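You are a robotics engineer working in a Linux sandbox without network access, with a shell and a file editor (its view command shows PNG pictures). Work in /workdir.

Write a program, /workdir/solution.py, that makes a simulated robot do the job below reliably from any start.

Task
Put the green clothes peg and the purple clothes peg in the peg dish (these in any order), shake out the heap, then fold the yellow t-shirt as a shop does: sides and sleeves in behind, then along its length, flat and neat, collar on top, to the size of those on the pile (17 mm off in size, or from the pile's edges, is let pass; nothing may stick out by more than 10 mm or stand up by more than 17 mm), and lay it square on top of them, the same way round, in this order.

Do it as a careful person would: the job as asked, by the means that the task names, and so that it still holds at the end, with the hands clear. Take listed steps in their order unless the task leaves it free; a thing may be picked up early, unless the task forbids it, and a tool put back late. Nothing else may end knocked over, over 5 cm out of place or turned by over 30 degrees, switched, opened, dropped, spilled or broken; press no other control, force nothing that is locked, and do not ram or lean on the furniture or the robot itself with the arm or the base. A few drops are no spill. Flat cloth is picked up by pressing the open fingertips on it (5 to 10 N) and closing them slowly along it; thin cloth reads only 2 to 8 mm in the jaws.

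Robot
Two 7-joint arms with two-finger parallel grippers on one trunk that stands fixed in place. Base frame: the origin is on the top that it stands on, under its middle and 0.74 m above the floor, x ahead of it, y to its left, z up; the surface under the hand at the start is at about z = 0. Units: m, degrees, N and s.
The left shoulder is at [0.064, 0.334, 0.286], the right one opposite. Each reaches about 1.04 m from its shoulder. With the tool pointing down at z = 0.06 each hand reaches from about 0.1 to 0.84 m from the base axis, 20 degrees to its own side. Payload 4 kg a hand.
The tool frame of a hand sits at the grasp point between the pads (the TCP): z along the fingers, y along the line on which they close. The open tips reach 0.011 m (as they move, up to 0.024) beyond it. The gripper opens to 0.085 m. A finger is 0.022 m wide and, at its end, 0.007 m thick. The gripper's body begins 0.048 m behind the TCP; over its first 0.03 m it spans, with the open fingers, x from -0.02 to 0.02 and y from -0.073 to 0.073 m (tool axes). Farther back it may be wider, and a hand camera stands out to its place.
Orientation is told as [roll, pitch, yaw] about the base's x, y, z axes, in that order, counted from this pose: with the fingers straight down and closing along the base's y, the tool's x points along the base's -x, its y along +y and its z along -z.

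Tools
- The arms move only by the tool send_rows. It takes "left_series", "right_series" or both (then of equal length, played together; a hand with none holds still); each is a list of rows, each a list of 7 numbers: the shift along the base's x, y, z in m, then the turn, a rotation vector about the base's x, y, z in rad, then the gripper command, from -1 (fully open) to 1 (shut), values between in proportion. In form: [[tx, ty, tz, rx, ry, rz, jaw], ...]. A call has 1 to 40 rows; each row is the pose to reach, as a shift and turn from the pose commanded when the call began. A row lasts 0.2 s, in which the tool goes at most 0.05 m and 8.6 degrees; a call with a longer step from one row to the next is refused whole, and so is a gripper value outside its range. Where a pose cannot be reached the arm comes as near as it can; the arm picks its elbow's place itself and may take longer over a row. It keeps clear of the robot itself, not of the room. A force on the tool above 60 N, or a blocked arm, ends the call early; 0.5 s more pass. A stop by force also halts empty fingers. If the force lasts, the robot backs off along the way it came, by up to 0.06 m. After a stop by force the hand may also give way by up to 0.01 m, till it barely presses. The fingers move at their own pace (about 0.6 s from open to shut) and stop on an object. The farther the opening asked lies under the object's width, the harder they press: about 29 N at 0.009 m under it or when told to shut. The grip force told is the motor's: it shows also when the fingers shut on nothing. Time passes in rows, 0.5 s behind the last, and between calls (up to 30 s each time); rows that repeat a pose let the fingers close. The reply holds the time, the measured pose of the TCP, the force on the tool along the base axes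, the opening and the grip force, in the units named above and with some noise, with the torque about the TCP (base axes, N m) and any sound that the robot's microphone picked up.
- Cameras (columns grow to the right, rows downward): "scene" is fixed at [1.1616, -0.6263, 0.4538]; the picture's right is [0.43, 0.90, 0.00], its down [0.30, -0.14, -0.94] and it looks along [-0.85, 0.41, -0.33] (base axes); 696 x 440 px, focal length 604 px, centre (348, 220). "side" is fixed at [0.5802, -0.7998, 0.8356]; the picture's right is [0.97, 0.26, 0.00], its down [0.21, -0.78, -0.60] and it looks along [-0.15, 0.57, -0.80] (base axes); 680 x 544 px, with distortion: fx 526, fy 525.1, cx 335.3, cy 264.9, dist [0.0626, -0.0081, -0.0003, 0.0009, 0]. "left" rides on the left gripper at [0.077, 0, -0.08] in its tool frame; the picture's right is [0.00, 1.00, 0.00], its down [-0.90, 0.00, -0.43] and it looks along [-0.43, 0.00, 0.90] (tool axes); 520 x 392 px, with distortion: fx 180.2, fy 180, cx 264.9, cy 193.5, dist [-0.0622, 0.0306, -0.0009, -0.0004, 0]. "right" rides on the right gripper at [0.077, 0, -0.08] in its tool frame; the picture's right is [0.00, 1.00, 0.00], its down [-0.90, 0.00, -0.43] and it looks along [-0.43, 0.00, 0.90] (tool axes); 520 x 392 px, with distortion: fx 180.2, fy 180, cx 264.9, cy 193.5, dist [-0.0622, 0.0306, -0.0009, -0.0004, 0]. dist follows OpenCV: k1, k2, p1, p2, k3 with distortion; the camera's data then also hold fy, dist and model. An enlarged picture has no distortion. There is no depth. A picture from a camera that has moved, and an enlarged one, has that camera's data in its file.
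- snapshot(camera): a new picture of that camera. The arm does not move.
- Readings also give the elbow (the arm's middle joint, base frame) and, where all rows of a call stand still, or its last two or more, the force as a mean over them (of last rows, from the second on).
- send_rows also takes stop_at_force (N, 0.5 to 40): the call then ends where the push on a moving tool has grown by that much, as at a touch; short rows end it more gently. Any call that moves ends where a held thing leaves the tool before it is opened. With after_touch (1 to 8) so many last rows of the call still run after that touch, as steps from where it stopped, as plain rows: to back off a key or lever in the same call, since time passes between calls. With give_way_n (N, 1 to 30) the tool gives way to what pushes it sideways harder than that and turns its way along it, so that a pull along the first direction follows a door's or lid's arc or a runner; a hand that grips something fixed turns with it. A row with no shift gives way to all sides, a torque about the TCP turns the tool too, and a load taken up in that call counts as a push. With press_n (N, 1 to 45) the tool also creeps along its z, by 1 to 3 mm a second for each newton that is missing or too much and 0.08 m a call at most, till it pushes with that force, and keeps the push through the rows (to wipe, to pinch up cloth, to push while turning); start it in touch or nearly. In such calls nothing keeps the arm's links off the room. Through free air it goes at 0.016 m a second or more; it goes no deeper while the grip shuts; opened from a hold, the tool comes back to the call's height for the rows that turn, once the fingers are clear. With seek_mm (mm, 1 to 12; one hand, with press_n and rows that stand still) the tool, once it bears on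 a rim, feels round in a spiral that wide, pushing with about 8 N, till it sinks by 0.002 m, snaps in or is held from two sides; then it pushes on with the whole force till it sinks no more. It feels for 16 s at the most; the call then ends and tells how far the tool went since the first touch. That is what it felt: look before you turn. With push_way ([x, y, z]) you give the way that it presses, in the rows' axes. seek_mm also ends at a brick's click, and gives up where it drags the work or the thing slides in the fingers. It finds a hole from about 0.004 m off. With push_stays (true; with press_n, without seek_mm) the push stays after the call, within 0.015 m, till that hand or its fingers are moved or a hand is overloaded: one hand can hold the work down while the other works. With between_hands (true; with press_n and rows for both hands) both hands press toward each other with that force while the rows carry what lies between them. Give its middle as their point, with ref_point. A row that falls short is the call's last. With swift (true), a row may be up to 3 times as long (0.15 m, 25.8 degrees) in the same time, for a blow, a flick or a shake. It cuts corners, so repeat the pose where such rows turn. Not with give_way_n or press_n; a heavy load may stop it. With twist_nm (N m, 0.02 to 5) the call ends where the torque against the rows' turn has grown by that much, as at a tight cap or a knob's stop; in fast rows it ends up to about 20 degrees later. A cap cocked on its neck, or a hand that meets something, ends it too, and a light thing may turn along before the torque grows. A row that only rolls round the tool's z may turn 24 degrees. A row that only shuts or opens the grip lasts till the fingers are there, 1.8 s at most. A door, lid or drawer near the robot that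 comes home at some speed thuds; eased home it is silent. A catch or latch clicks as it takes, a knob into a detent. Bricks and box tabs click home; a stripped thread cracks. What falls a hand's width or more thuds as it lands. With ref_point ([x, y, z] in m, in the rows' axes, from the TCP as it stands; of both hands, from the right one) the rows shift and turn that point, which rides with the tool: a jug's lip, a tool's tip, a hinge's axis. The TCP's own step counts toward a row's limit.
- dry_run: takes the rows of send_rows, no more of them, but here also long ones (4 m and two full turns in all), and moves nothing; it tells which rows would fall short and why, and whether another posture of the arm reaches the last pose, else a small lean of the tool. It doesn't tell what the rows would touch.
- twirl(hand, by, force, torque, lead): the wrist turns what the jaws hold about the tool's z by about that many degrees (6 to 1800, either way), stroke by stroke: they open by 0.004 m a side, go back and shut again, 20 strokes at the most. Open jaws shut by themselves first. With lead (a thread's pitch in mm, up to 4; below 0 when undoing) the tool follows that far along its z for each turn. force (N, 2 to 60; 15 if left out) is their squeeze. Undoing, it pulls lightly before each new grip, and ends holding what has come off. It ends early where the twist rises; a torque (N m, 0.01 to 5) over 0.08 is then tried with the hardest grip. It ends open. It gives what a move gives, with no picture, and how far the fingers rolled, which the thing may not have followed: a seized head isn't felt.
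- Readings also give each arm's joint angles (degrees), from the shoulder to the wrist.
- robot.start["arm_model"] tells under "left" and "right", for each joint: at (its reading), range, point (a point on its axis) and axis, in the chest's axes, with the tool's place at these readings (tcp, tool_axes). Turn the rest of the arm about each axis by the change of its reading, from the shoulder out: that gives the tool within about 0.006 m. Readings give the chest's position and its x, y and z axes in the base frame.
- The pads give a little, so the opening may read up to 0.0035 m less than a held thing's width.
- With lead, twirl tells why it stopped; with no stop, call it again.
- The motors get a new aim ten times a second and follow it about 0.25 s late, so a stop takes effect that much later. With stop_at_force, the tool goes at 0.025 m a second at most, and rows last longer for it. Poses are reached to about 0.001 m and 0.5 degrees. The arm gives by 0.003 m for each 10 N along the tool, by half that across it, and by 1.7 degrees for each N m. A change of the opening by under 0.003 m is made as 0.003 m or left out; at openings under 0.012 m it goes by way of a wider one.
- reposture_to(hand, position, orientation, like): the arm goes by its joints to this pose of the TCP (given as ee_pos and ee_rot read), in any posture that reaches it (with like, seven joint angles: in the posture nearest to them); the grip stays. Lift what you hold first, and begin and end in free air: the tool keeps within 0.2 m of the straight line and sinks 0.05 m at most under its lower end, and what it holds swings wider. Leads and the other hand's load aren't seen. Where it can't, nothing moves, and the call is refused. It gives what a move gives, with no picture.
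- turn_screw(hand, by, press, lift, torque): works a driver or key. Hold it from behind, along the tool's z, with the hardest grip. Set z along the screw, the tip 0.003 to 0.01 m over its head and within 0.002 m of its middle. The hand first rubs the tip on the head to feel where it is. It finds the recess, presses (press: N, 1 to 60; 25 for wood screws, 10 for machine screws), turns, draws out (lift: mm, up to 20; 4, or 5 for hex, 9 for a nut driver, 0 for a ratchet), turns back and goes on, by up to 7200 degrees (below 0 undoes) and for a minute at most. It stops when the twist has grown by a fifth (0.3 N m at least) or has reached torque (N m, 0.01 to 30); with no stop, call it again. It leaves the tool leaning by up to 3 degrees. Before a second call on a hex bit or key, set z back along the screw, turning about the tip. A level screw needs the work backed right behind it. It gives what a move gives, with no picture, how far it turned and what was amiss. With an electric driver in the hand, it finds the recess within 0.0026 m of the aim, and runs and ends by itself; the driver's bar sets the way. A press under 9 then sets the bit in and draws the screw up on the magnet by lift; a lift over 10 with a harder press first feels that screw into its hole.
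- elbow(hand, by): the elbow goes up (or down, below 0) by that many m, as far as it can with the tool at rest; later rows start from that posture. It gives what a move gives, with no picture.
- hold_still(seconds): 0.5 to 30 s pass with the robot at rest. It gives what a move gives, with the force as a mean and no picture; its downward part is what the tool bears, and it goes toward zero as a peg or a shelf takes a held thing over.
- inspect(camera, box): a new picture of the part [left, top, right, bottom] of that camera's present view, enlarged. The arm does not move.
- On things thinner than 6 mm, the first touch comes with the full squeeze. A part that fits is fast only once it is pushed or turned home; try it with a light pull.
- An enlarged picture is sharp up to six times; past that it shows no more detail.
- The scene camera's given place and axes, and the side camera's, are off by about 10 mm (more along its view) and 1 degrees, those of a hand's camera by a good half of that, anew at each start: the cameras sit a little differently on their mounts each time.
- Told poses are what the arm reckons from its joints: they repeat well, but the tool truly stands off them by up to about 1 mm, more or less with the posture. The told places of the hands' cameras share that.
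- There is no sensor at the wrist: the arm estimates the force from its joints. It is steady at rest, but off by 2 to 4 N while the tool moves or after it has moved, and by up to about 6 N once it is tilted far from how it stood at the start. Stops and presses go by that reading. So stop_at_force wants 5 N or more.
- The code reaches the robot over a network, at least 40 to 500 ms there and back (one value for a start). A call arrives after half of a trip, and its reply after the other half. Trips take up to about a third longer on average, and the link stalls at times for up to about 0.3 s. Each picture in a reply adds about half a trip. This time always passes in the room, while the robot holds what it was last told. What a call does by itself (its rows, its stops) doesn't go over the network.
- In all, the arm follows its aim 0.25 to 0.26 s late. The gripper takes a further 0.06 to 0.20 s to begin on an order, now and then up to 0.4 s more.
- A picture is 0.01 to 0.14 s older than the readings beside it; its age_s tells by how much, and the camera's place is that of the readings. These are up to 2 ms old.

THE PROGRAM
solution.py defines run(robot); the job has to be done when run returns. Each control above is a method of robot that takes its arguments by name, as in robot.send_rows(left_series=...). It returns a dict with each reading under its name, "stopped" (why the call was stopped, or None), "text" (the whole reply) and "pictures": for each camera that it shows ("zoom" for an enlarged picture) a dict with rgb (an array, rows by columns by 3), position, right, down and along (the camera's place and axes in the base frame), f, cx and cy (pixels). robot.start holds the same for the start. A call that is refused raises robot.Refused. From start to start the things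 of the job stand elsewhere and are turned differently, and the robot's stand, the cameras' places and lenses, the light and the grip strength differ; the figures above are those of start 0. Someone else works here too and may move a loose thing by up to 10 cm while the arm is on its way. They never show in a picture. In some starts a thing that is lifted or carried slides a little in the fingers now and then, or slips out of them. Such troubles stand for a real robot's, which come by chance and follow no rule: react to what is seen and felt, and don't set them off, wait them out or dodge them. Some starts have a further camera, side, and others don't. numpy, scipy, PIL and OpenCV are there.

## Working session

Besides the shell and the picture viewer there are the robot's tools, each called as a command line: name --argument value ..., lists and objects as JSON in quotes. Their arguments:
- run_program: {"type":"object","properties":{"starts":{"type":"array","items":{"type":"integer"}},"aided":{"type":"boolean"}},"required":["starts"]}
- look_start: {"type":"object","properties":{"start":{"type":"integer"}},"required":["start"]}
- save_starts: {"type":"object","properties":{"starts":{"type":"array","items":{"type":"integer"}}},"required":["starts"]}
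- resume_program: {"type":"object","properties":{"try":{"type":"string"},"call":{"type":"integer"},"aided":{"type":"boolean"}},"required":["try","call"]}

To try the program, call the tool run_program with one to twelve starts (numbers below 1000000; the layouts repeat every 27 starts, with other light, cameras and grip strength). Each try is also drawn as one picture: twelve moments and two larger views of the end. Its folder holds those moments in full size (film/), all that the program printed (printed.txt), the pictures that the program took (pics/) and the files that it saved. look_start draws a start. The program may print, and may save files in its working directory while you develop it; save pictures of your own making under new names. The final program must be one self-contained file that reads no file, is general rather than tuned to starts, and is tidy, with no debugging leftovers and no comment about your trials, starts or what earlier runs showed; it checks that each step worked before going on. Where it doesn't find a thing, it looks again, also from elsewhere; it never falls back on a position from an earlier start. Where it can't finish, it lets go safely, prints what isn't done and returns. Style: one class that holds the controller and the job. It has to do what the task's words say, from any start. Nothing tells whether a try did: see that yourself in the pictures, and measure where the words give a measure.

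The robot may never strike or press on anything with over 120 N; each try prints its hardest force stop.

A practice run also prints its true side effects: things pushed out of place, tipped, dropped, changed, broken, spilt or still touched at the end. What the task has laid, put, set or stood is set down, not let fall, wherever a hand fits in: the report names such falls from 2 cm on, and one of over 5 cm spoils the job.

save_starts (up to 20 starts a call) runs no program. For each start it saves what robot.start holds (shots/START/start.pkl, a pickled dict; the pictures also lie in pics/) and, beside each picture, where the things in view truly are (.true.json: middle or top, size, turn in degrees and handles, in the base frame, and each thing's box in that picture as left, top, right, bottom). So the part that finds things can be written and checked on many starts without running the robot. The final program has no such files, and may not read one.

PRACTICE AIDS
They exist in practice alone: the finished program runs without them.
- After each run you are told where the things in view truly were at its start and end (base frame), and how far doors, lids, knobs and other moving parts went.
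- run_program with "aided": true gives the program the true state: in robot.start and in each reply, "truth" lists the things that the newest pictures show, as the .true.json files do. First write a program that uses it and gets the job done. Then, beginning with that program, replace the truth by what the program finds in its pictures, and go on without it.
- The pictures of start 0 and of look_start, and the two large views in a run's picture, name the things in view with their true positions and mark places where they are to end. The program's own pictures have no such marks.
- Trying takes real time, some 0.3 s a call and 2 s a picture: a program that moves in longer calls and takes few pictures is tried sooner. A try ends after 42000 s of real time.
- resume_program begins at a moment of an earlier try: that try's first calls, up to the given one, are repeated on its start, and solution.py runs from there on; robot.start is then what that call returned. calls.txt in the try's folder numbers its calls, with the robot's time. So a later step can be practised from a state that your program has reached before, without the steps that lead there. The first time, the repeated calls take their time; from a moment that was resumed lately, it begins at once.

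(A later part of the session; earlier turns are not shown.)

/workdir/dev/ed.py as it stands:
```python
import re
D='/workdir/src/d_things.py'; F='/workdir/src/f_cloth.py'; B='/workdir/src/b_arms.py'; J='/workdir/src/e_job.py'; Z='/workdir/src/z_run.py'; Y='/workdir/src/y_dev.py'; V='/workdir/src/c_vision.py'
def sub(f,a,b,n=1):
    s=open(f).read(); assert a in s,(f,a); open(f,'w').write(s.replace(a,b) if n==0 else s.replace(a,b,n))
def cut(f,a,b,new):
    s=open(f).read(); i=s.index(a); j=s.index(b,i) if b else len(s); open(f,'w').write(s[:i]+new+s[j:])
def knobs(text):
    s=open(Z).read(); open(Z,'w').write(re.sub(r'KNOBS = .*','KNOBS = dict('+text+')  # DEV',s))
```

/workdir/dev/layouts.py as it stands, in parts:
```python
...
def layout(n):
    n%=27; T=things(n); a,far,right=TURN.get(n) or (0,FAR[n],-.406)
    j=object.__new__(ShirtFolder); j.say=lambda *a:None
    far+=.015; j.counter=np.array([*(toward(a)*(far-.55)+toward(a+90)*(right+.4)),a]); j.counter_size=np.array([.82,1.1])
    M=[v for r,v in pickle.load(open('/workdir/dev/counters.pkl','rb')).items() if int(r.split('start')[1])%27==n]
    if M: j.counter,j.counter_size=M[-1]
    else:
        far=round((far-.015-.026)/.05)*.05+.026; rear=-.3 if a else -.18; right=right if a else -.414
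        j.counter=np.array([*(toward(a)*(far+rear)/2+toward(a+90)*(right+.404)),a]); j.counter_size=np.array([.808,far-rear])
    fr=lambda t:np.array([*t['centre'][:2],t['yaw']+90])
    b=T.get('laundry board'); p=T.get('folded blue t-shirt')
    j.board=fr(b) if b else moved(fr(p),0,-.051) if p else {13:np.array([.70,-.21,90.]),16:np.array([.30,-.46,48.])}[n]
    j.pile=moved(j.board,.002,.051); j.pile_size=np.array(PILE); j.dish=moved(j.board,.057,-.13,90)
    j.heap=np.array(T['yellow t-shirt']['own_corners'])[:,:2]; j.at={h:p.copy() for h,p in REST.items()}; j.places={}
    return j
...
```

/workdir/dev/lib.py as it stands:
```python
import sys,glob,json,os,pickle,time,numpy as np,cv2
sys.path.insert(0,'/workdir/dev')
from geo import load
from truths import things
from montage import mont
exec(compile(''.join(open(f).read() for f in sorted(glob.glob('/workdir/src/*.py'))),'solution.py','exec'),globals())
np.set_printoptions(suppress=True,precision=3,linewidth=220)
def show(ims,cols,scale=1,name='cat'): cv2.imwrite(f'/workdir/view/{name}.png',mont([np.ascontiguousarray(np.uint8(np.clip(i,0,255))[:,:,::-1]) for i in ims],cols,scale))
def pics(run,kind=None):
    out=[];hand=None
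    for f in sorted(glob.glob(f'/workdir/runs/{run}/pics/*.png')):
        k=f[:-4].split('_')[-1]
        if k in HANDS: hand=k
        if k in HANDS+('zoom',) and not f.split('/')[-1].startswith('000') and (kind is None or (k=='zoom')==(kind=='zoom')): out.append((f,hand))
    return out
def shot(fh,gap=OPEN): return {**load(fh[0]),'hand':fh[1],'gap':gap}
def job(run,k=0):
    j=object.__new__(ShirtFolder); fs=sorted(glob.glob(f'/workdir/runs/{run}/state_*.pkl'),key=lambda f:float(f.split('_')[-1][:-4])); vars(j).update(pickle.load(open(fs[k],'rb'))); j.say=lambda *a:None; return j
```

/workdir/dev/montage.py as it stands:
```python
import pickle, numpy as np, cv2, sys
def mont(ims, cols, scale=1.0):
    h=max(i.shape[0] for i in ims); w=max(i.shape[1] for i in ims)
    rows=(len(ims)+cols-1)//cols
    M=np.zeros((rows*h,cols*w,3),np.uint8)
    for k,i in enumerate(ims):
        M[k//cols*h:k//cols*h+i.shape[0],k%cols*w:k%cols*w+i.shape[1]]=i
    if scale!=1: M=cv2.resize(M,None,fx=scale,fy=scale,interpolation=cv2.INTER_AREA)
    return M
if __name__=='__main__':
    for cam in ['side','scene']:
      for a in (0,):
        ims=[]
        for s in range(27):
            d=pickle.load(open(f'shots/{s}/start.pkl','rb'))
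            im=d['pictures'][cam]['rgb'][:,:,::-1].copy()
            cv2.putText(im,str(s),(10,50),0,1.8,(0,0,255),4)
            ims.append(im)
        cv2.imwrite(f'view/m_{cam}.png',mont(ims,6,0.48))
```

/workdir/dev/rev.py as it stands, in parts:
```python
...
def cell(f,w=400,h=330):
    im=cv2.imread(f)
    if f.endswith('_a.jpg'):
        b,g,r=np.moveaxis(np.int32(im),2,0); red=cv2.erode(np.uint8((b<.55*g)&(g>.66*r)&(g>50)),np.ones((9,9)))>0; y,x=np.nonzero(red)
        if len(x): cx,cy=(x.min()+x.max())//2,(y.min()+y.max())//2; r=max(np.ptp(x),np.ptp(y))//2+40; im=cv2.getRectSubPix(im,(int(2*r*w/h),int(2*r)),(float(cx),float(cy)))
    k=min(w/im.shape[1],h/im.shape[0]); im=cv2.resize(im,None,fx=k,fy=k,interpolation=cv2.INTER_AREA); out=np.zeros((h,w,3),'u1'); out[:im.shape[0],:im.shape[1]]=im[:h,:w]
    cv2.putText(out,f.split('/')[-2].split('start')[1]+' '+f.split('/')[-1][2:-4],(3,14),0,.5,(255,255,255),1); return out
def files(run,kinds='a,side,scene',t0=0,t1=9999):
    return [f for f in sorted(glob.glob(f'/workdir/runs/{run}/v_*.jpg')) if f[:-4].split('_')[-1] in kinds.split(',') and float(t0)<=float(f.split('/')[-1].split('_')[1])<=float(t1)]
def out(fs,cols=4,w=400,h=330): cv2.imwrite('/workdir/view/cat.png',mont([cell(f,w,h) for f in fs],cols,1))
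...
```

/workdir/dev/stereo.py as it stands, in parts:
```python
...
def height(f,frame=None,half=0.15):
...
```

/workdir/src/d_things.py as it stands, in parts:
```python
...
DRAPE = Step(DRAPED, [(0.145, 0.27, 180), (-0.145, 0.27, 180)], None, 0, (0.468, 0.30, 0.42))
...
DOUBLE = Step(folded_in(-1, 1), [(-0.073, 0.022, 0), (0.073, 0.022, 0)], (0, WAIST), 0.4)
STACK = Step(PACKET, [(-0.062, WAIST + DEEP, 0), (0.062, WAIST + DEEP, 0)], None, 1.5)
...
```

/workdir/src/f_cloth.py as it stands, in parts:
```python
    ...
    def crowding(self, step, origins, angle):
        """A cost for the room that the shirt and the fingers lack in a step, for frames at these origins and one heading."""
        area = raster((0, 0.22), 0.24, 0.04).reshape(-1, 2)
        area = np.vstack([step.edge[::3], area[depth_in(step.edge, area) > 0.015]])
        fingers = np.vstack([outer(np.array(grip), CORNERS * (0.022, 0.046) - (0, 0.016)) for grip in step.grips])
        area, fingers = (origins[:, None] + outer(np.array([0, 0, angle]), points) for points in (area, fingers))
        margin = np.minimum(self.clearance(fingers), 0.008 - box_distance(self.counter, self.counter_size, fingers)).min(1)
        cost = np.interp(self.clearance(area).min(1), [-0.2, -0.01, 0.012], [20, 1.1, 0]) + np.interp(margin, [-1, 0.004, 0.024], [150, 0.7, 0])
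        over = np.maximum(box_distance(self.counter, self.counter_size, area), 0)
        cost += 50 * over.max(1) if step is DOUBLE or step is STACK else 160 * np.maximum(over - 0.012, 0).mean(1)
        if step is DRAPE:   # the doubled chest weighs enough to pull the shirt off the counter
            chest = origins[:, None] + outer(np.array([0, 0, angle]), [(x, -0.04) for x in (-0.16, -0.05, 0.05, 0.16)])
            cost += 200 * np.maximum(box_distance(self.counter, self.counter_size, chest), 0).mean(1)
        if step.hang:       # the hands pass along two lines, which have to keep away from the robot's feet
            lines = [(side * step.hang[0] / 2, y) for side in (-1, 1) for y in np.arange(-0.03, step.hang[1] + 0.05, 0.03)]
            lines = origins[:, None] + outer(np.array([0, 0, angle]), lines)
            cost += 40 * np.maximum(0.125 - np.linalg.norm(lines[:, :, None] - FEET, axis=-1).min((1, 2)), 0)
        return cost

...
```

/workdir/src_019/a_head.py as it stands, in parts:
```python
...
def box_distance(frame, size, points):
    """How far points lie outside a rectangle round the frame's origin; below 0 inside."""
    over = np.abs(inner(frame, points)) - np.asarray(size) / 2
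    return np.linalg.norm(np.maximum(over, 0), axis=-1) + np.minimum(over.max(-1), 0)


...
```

View /workdir/view/cat.png

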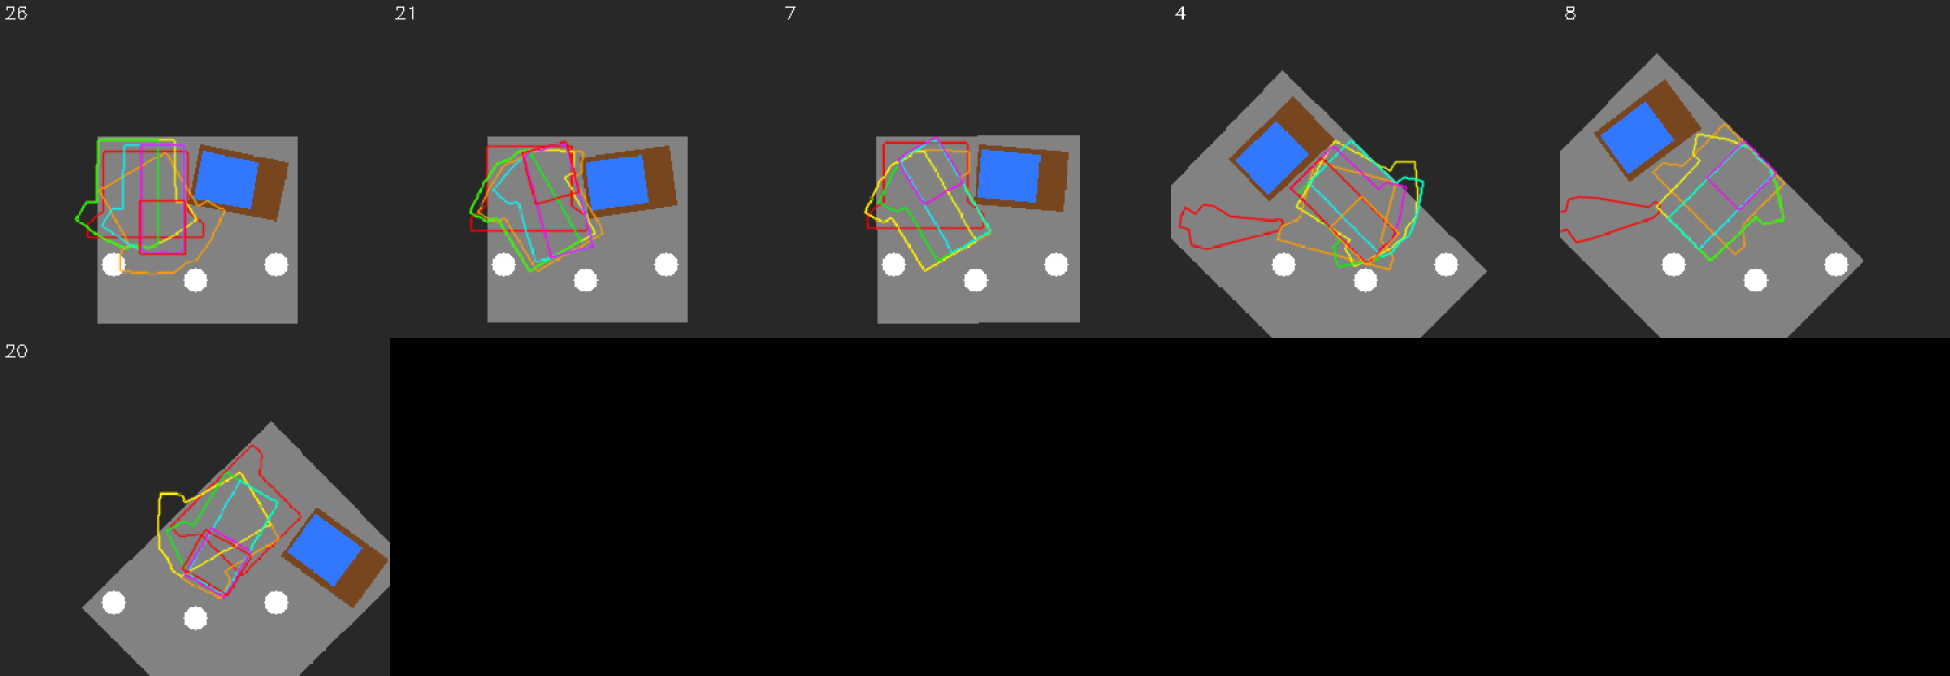

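```bash
cd /workdir/dev; cat > /tmp/e.py <<'E'
import sys; sys.path.insert(0,'/workdir/dev')
from ed import *
cut(F,'''        over = np.maximum(box_distance(self.counter''','''        if step is DRAPE:   # the doubled''','''        weight, allowed = (500, 0) if step is DOUBLE or step is STACK else (160, 0.012)
        cost += weight * np.maximum(box_distance(self.counter, self.counter_size, area) - allowed, 0).mean(1)
''')
E
python3 /tmp/e.py; OMP_NUM_THREADS=1 timeout 570 python3 mock.py 4 21 14 20 8 7; grep -h -E '\] lay' ../runs/01[3-9]_start{166,85,31,47,74}/log.txt 2>/dev/null| sed 's/array//g; s/  */ /g' | cut -c1-170 | head -24
```

```text
21 90 ok 111s T165 S[(5.28, 165), (6.27, 30), (6.76, 90)] | lay 2.1 A0 | lay 8.2 A30 | draw_out!14/20 l18 r0 o0 | e4.0 | SLIDE 3.7 33mm 0deg | e0.3 | fold 0.1 | e13.6 | SLIDE 2.5 107mm -15deg | e0.3 | fold 0.4 | e1.5 | SLIDE 1.8 none | fold 1.4 | e0.5 | Z 2.0
4 45 ok 131s T185 S[(3.28, -120), (3.43, -60), (4.05, 15)] | lay 4.9 A-15 | fetch 0.4 | lay 2.0 A-15 | lay 4.1 A-120 | e1.5 | SLIDE 2.3 31mm -15deg | e0.3 | fold 0.2 | e9.3 | SLIDE 1.6 75mm 0deg | e0.3 | fold 0.1 | e0.6 | fold 1.0 | release!5/6 l36 r3 o7 | release!0/6 l36 r3 o7 | e0.5 | Z 1.9
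14 45 ok 101s T145 S[(1.01, -60), (1.52, 135), (2.43, -120)] | lay 2.0 A-15 | pinch!4/6 l0 r23 o0 | draw_out!0/23 l0 r23 o0 | lay 1.7 A-60 | e0.2 | fold 0.3 | e0.6 | fold 0.8 | e0.1 | fold 0.6 | e0.2 | Z 1.6
20 134 ok 167s T170 S[(2.71, 150), (3.06, -135), (3.37, 120)] | lay 0.8 A-135 | lay 3.8 A120 | e0.7 | fold 0.2 | e13.8 | SLIDE 1.9 103mm 30deg | e-0.1 | fold 0.0 | e0.1 | fold 0.7 | release!4/5 l11 r12 o1 | release!0/5 l11 r12 o1 | e103.0 | SLIDE 1.3 93mm 90deg | e0.5 | Z 2.0
8 45 ok 136s T168 S[(2.26, -45), (2.46, 45), (2.81, -150)] | lay 4.7 A-60 | fetch 0.2 | lay 1.3 A-45 | lay 2.9 A-45 | e0.3 | fold 0.5 | e0.4 | fold 0.6 | e0.2 | fold 0.7 | e1.5 | SLIDE 1.3 none | Z 2.7
7 90 ok 80s T156 S[(4.98, 30), (5.33, 165), (5.45, -150)] | lay 0.8 A0 | lay 6.6 A30 | e0.4 | fold 0.1 | e8.3 | SLIDE 2.4 69mm 0deg | e0.3 | fold 0.1 | e0.8 | fold 1.3 | e0.8 | Z 2.3
[620s t=160.6] lay 3.5367160503631627 [([ 0.2748, 0.7116, -121.2691]), ([ 0.1783, 0.5439, 58.7309])] [ 0.3842 0.2011 -120. ]
[1037s t=216.0] lay 2.121667097310314 [([ 0.1639, 0.6344, -80.1453]), ([ 0.2113, 0.3672, 99.8547])] [ 0.3842 0.2011 -120. ]
[1972s t=280.8] lay 3.34828196251079 [([ 0.3707, -0.0945, 63.3392]), ([ 0.1285, 0.0424, 57.7288])] [ 0.3696 0.2371 -120. ]
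[442s t=152.3] lay 3.6030863461769447 [([ 0.2733, 0.7138, -120.7623]), ([ 0.1776, 0.5447, 59.2377])] [ 0.116 0.1032 -15. ]
[938s t=202.4] lay 1.8684509355524668 [([ 0.1573, 0.6335, -80.7987]), ([ 0.2026, 0.3578, 99.2013])] [ 0.116 0.1032 -15. ]
[1946s t=261.5] lay 3.3749298391353464 [([ 0.4218, 0.1612, 166.8956]), ([ 0.3548, -0.1078, 163.2471])] [ 0.1704 0.2271 -60. ]
[631s t=168.2] lay 4.002585180201783 [([ 0.2741, 0.7111, -120.9667]), ([ 0.1772, 0.5423, 59.0333])] [ 0.1087 0.2663 -45. ]
[965s t=221.9] lay 2.137185254361534 [([ 0.1608, 0.6303, -78.5113]), ([ 0.2158, 0.361 , 101.4887])] [ 0.1087 0.2663 -45. ]
[2071s t=285.0] lay 5.03919164387094 [([ 0.2978, 0.3278, -136.9499]), ([ 0.0194, 0.0625, 43.0501])] [ 0.1995 0.1918 -75. ]
[3151s t=346.6] lay 2.857572061924274 [([ 0.4602, 0.1495, 138.6549]), ([ 0.2685, -0.0527, 137.0099])] [ 0.196 0.2427 -60. ]
[660s t=202.8] lay 0.48708855137966794 [([ 0.6373, -0.3281, 162.7239]), ([ 0.4524, -0.2748, -17.2761])] [ 0.5288 -0.0462 -135. ]
[1431s t=250.3] lay 3.0209057176370524 [([ 0.459 , -0.3236, 52.4818]), ([ 0.2419, -0.1447, 49.5874])] [ 0.4802 -0.2165 150. ]
[5240s t=582.9] lay 1.1927254492084969 [([ 0.363 , -0.4657, -170.4348]), ([ 0.2129, -0.4903, 9.5652])] [ 0.5288 -0.0462 -135. ]
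[6239s t=630.1] lay 0.513469624186295 [([ 0.6386, -0.2009, 175.6183]), ([ 0.2786, -0.1667, -4.3817])] [ 0.4359 -0.0103 -120. ]
[6809s t=675.5] lay 0.4464611199251336 [([ 0.6196, -0.124 , 145.2553]), ([ 0.3168, 0.0812, -34.7447])] [ 0.4359 -0.0103 -120. ]
[7557s t=723.8] lay 0.505321726783621 [([ 0.512 , -0.176 , 138.3265]), ([ 0.2285, 0.0827, -41.6735])] [ 0.4359 -0.0103 -120. ]
[8195s t=777.2] lay 0.4483955409275554 [([ 0.4682, -0.2403, 117.6574]), ([ 0.2876, 0.0882, -62.3426])] [ 0.4359 -0.0103 -120. ]
[8919s t=831.8] lay 0.5173079732950846 [([ 0.5511, -0.0856, 151.6206]), ([ 0.2085, 0.1075, -28.3794])] [ 0.4359 -0.0103 -120. ]
[9807s t=884.3] lay 0.4639530613893271 [([ 0.553 , -0.1837, 132.3004]), ([ 0.2784, 0.1012, -47.6996])] [ 0.4359 -0.0103 -120. ]
[10513s t=933.9] lay 0.5644273838369344 [([ 0.5711, -0.0909, -165.1228]), ([ 0.3405, -0.1544, 14.8772])] [ 0.5522 -0.0766 -150. ]
[10779s t=965.3] lay 0.5595175201752356 [([ 0.5104, -0.1391, -174.957 ]), ([ 0.3438, -0.1553, 5.043 ])] [ 0.4359 -0.0103 -120. ]
[11540s t=1012.9] lay 0.4768374298649214 [([ 0.5034, -0.2545, 124.9249]), ([ 0.3324, 0.0064, -55.0751])] [ 0.4359 -0.0103 -120. ]
[12713s t=1096.2] lay 0.2790827399982262 [([ 0.5775, -0.1117, -176.6754]), ([ 0.1894, -0.1338, 3.3246])] [ 0.5288 -0.0462 -135. ]
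[13695s t=1143.8] lay 3.1609191475692473 [([ 0.2789, -0.132 , 48.8448]), ([ 0.5405, -0.2517, 74.01 ])] [ 0.4802 -0.2165 150. ]
```

View /workdir/view/cat.png

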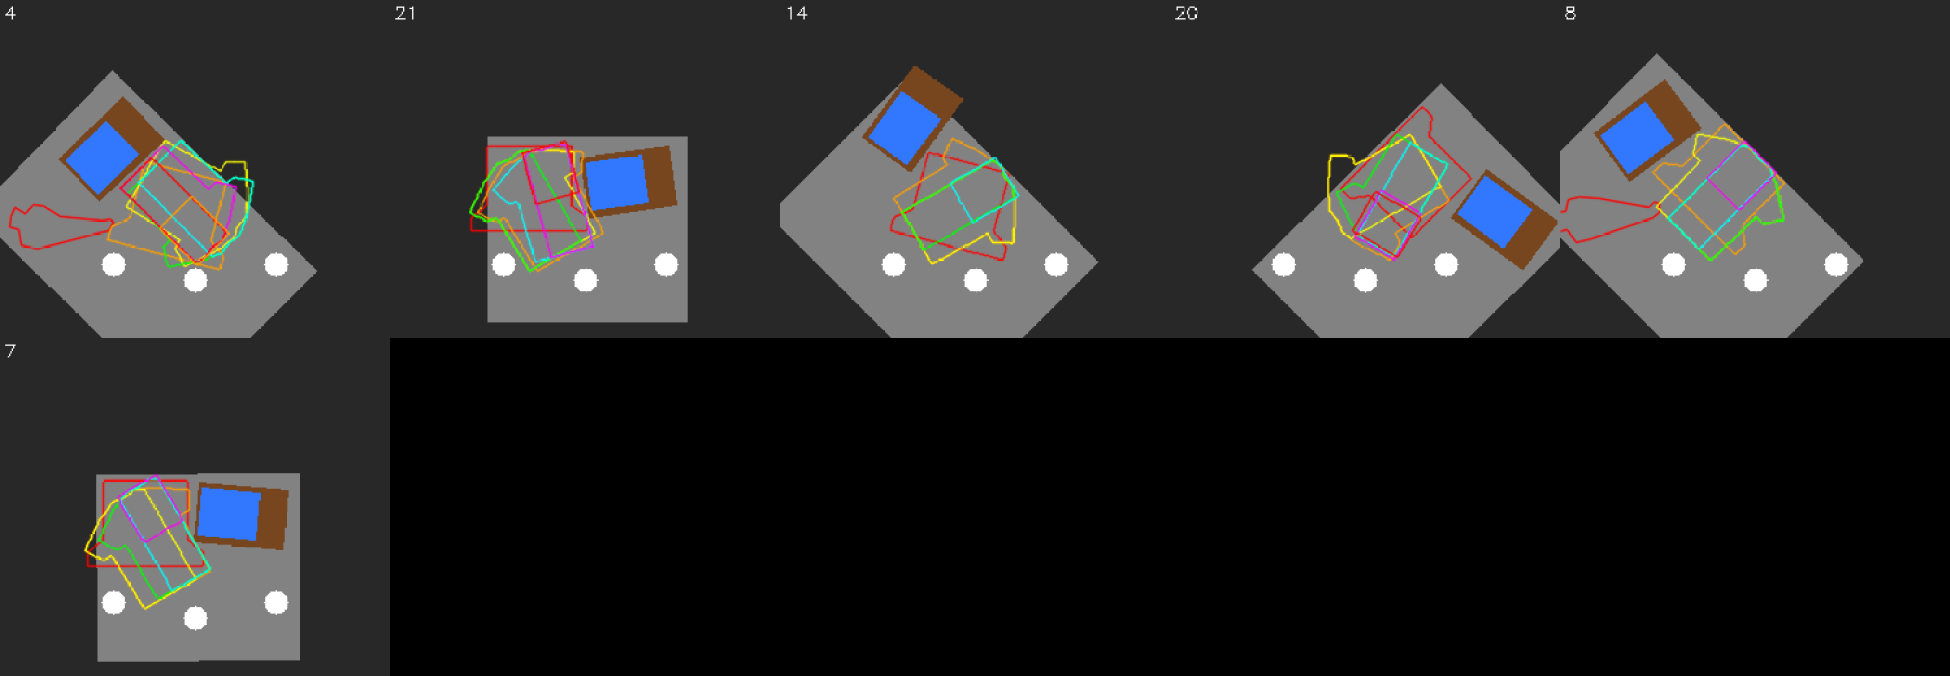

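```bash
cd /workdir/dev; cat stereo.py | head -40; python3 stereo.py $(for r in 56 74 46 69 30; do ls ../runs/019_start$r/stereo_*.pkl | tail -1; done); cp ../view/cat.png ../view/st.png; python3 - <<'E'
import sys; sys.path.insert(0,'/workdir/dev')
from rev import *
fs=[]
for k in 'a','side','scene':
    for r in 56,74,46,69,30:
        f=files(f'019_start{r}',k); fs.append(f[-1] if f else files(f'019_start{r}','scene')[-1])
cv2.imwrite('/workdir/view/r.png',mont([cell(f,370,300) for f in fs],5,1))
E
```

```text
"""stereo.py files: height maps by plane sweep"""
from lib import *
def height(f,frame=None,half=0.15):
    pics,fix,outline,pile,z=pickle.load(open(f,'rb'))
    if z>0.05: frame=pile; zs=np.arange(0.04,0.112,0.001)
    else: frame=tight_box(outline)[0]; zs=np.arange(-0.003,0.06,0.001); half=0.15 if z>0.015 else 0.24
    cells=outer(frame,raster((0,0),half,0.001))
    S=[];C=[]
    for h in zs:
        v=[top_view(p,fix,cells,h) for p in pics]; g=[]
        for c,s in v:
            grey=np.log(c.mean(2)+8); fine=blur(grey,0.8)-blur(grey,4); g.append(fine/np.sqrt(blur(fine**2,4)+2e-5))
        S.append(blur(g[0]*g[1]*v[0][1]*v[1][1],5)); C.append(v[0][0])
    S=np.array(S); S=ndimage.gaussian_filter1d(S,1,axis=0); k=S.argmax(0); H=zs[k]; conf=S.max(0)
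    col=np.take_along_axis(np.array(C),k[None,...,None],0)[0]
    return H,conf,col,zs,(z>0.05)
def render(f):
    H,conf,col,zs,on=height(f)
    base=0.054 if on else 0
    im=cv2.applyColorMap(np.uint8(np.clip((H-base)/0.05,0,1)*255),cv2.COLORMAP_TURBO)[...,::-1].copy(); im[conf<0.2]=0
    im=cv2.resize(im[::-1],(420,420)); c2=cv2.resize(np.uint8(np.clip(col*1.2,0,255))[::-1],(420,420)); n=len(H)
    for r in range(20,n,32*n//300):
        for c in range(22,n,32*n//300):
            if conf[r,c]>0.2 and H[r,c]-base>0.003: cv2.putText(im,'%d'%((H[r,c]-base)*1e3),(int(c*420/n)-8,420-int(r*420/n)+4),0,.38,(0,0,0),1)
    if on:
        for i in im,c2: cv2.polylines(i,[np.int32(210+CORNERS*PILE*1400)],True,(255,255,255),1)
    cv2.putText(c2,f.split('start')[-1][:-4],(3,14),0,.5,(255,255,255),1)
    return np.vstack([c2,im])
if __name__=='__main__':
    from multiprocessing import Pool
    show(Pool(2).map(render,sys.argv[1:],1),min(len(sys.argv)-1,4),1)
```

View /workdir/view/r.png

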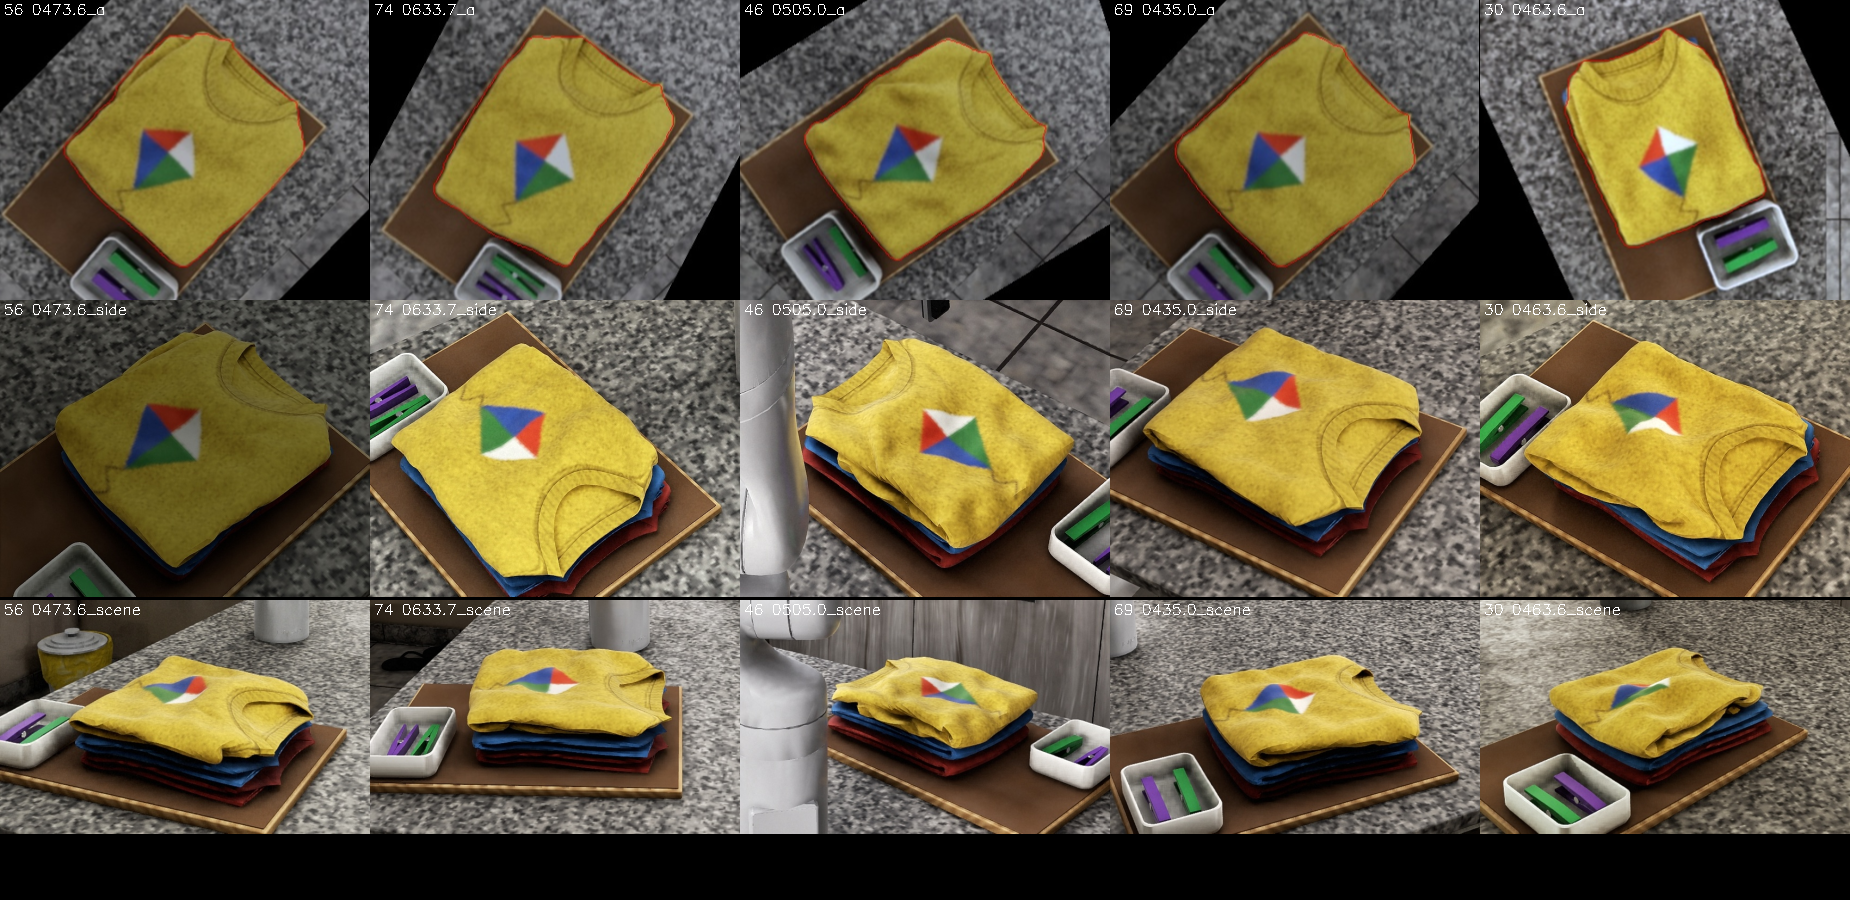

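View /workdir/view/st.png

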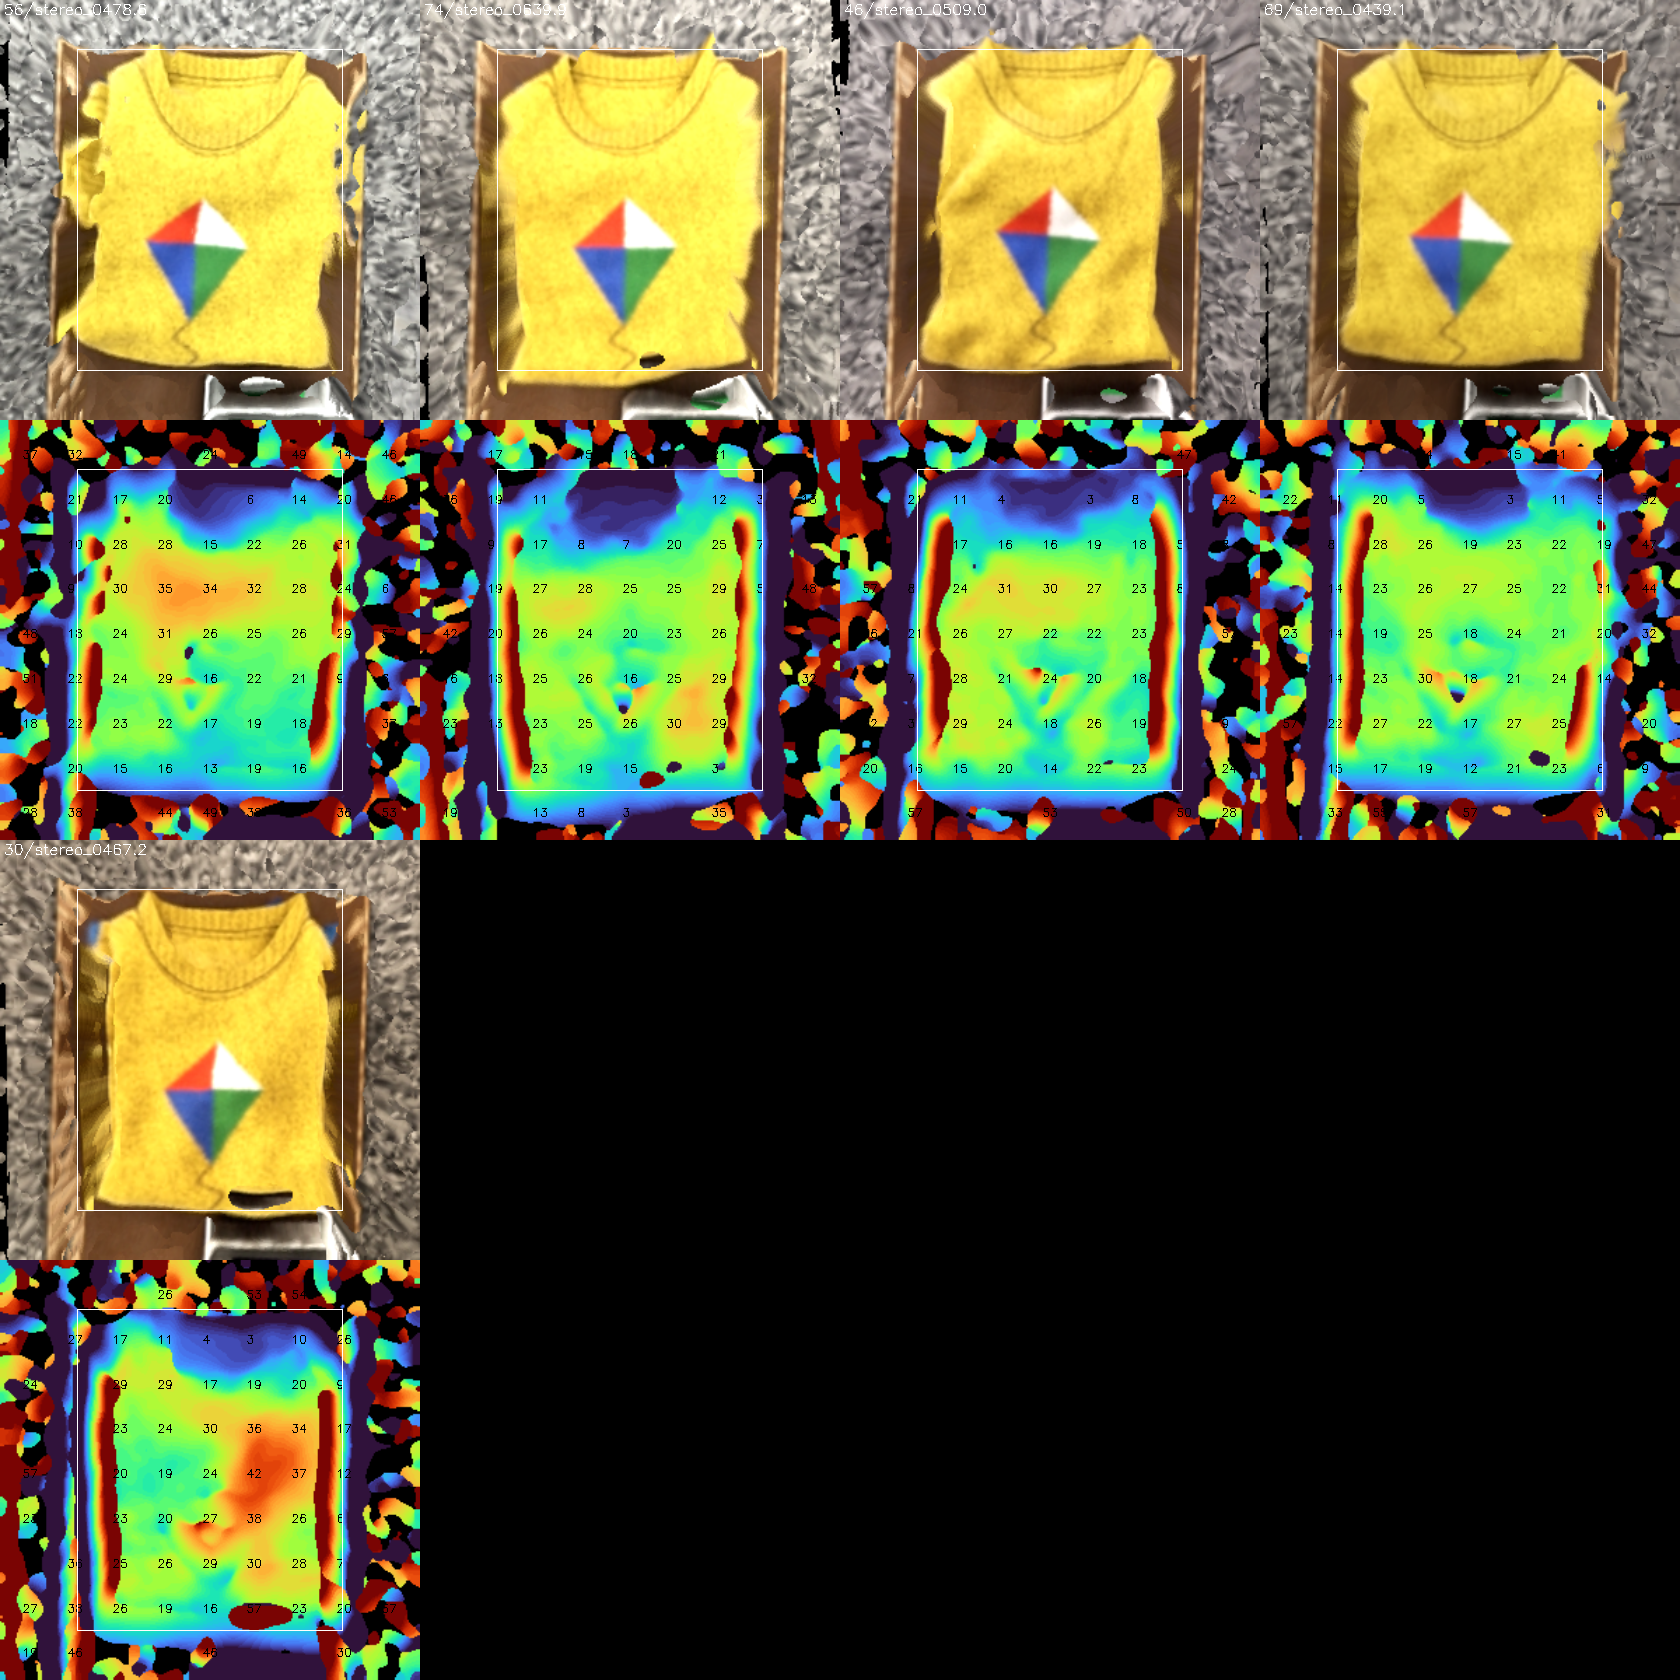

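```bash
cd /workdir/dev; W=190 ./lg 019_start30 | grep -v -E 'edge|elbow'; python3 rev.py 019_start30 a,side,scene 240 470
```

```text
== 019_start30
[575s t=167.9] shirt [ 0.4747 0.2344 322.516 ] body [0.0693 0.2623 0.2718] sleeves 0.27176195896018834 hem False up False [(2.68, 0.282, 0.23, 114, 99, 0.053), (2.93, 0.338, 0.248, 107, 99, 
[583s t=167.9] lay 1.6550759921084337 [([ 0.6276, 0.2845, -129.5316]), ([ 0.5078, 0.1337, 50.4684])] [ 0.4245 0.3668 -75. ]
[1156s t=202.9] span 0.48
[1468s t=221.7] shirt [ 0.5184 0.101 111.0414] body [0.0024 0.0049 0.057 ] sleeves 0.05696939347275021 hem True up True [(0.58, 0.312, 0.306, 111, 99, 0.178), (2.76, 0.332, 0.277, 103, 94, 0
[1470s t=221.7] lay 2.7774507049357493 [([ 0.6406, 0.1743, 111.3315]), ([ 0.3792, 0.0783, 109.6404])] [ 0.4677 0.2165 -150. ]
[1703s t=249.7] span 0.29800000000000004
[1934s t=266.2] shirt [ 0.4955 0.2355 211.0639] body [0.0023 0.0065 0.0297] sleeves 0.04209511524111044 hem True up False [(0.51, 0.318, 0.313, 96, 105, 0.169), (2.17, 0.328, 0.311, 97, 124,
[1936s t=266.2] effort 0.46388818006108 [0.5157]
[1936s t=266.2] side -1.0 -0.087
[1936s t=266.2] fold 0.06487041247346266 [([ 0.5491, 0.1041, 121.0639]), ([ 0.3075, -0.0863, 121.0639])]
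[2162s t=294.8] follow [ 0.5009 0.2339 211.8903] [0.002 0.0046 0.0062] [[-90, -89, -90, -90, -90, -88], [158, 161, 163, 164, 228, 237]]
[2162s t=294.8] effort 3.9512908980681196 [0.]
[2172s t=294.8] slide 0.9926250770683432 [ 0.5009 0.2339 211.8903] [ 0.4704 0.2625 226.8903]
[2499s t=327.7] follow [ 0.4747 0.2593 225.451 ] [0.0018 0.0042 0.0081] [[-88, -89, -90, -91, -92, -88], [157, 159, 160, 163, 237, 222]]
[2500s t=327.7] effort 0.18657259074385546 [0.]
[2500s t=327.7] side 1.0 0.08476305750694249
[2500s t=327.7] fold 0.5793654543145262 [([ 0.3656, 0.3439, 315.451 ]), ([ 0.0956, 0.194 , 315.451 ])]
[2863s t=359.7] follow [ 0.4743 0.2594 225.4509] [0.002 0.0048 0.0148] [[-88, -88, -90, -90, -92, -85], [88, 92, 92, 89, 89, 88]]
[2864s t=359.7] effort 0.14129825069094315 [0.]
[2864s t=359.7] strip -0.000506468552170126 0.44334224512894255 0.22934224512894255
[2864s t=359.7] fold 0.7225553600000363 [([ 0.5115, 0.1932, 225.4509]), ([ 0.4097, 0.2978, 225.4509])]
[3184s t=390.8] follow [ 0.4657 0.2526 224.8697] [0.0013 0.0044 0.0097] [[-96, -96, -95, -93, -91, -91], [90, 95, 93, 93, 94, 93]]
[3184s t=390.8] folded [-0.0967 0.2246] [0.0951 0.4451]
[3207s t=398.9] effort 0.41243812064083124 [0.]
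[3209s t=398.9] packet [ 0.4657 0.2526 224.8697] [0.1918 0.2205] 1.907445103908119
[4406s t=463.6] placed [-0.0089 -0.0009 0.0015 -0.0066] True [[-83, -84, -85, -85, -87, -86], [94, 92, 91, 94, 96, 94]] [-0.0874 -0.1172] [0.0968 0.1079]
22
```

View /workdir/view/cat.png

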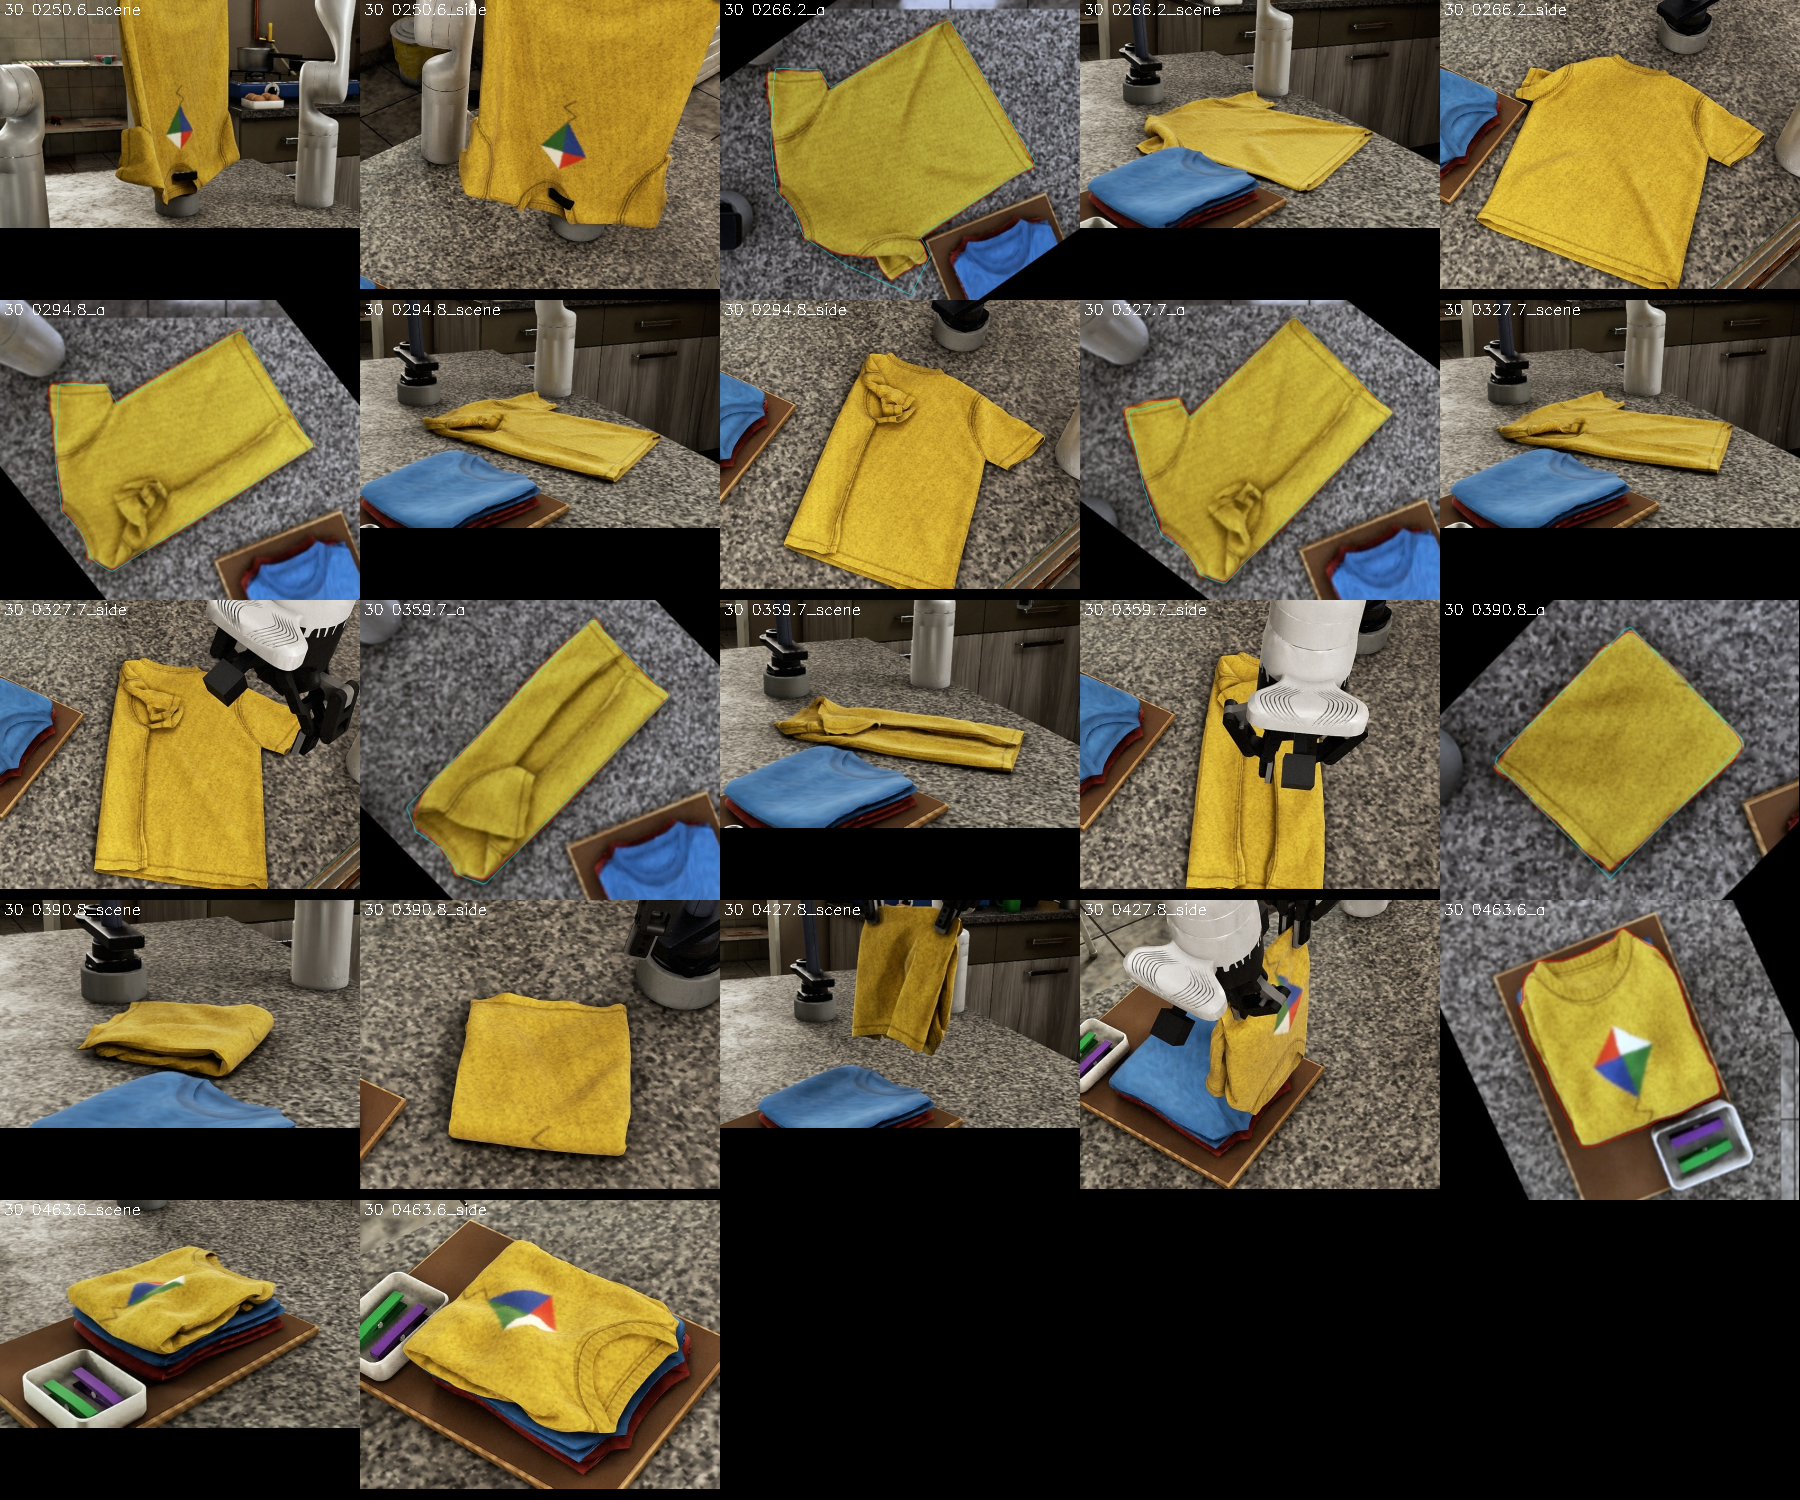

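```bash
cd /workdir/dev; cat > sleeves.py <<'E'
"""accepted lays, with the height at the end"""
from stereo import *
from rev import cell,files
import re
def work(d):
    run=d.split('/')[-1]; L=open(d+'/log.txt').read().split('\n'); acc=None
    for l in L:
        m=re.match(r'\[\d+s t=([\d.]+)\] shirt .*sleeves ([\d.]+)',l)
        if m: last=float(m.group(1)),float(m.group(2))
        if '] effort' in l and acc is None: acc=last
    st=sorted(glob.glob(d+'/stereo_*.pkl'))
    if acc is None or not st: return None
    H,conf,col,zs,on=height(st[-1])
    if not on: return None
    h=(H-.054)[150-85:150+85,150-60:150+60]; h=ndimage.median_filter(h,15)
    im=cell(f'{d}/v_{acc[0]:06.1f}_a.jpg',300,260); txt='s%.0f h%.0f/%.0f'%(acc[1]*1e3,np.median(h)*1e3,h.max()*1e3)
    cv2.putText(im,txt,(3,250),0,.6,(255,255,255),2); return acc[1],run+' '+txt,im[...,::-1]
if __name__=='__main__':
    from multiprocessing import Pool
    R=sorted([r for r in Pool(2).map(work,sorted(sum((glob.glob('/workdir/runs/'+a) for a in sys.argv[1:]),[])),1) if r],key=lambda r:-r[0])
    print('\n'.join(r[1] for r in R)); show([r[2] for r in R[:30]],6,1)
E
OMP_NUM_THREADS=1 python3 sleeves.py '01[3-79]_*'
```

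```text
016_start31 s51 h23/36
019_start46 s45 h23/31
019_start30 s42 h26/42
017_start53 s35 h23/36
017_start29 s30 h24/34
016_start144 s25 h22/30
019_start74 s19 h23/33
017_start55 s19 h22/29
017_start35 s19 h22/32
019_start69 s18 h23/31
019_start56 s15 h24/36
016_start48 s15 h26/37
017_start47 s15 h26/36
016_start27 s15 h24/32
016_start223 s12 h25/31
```

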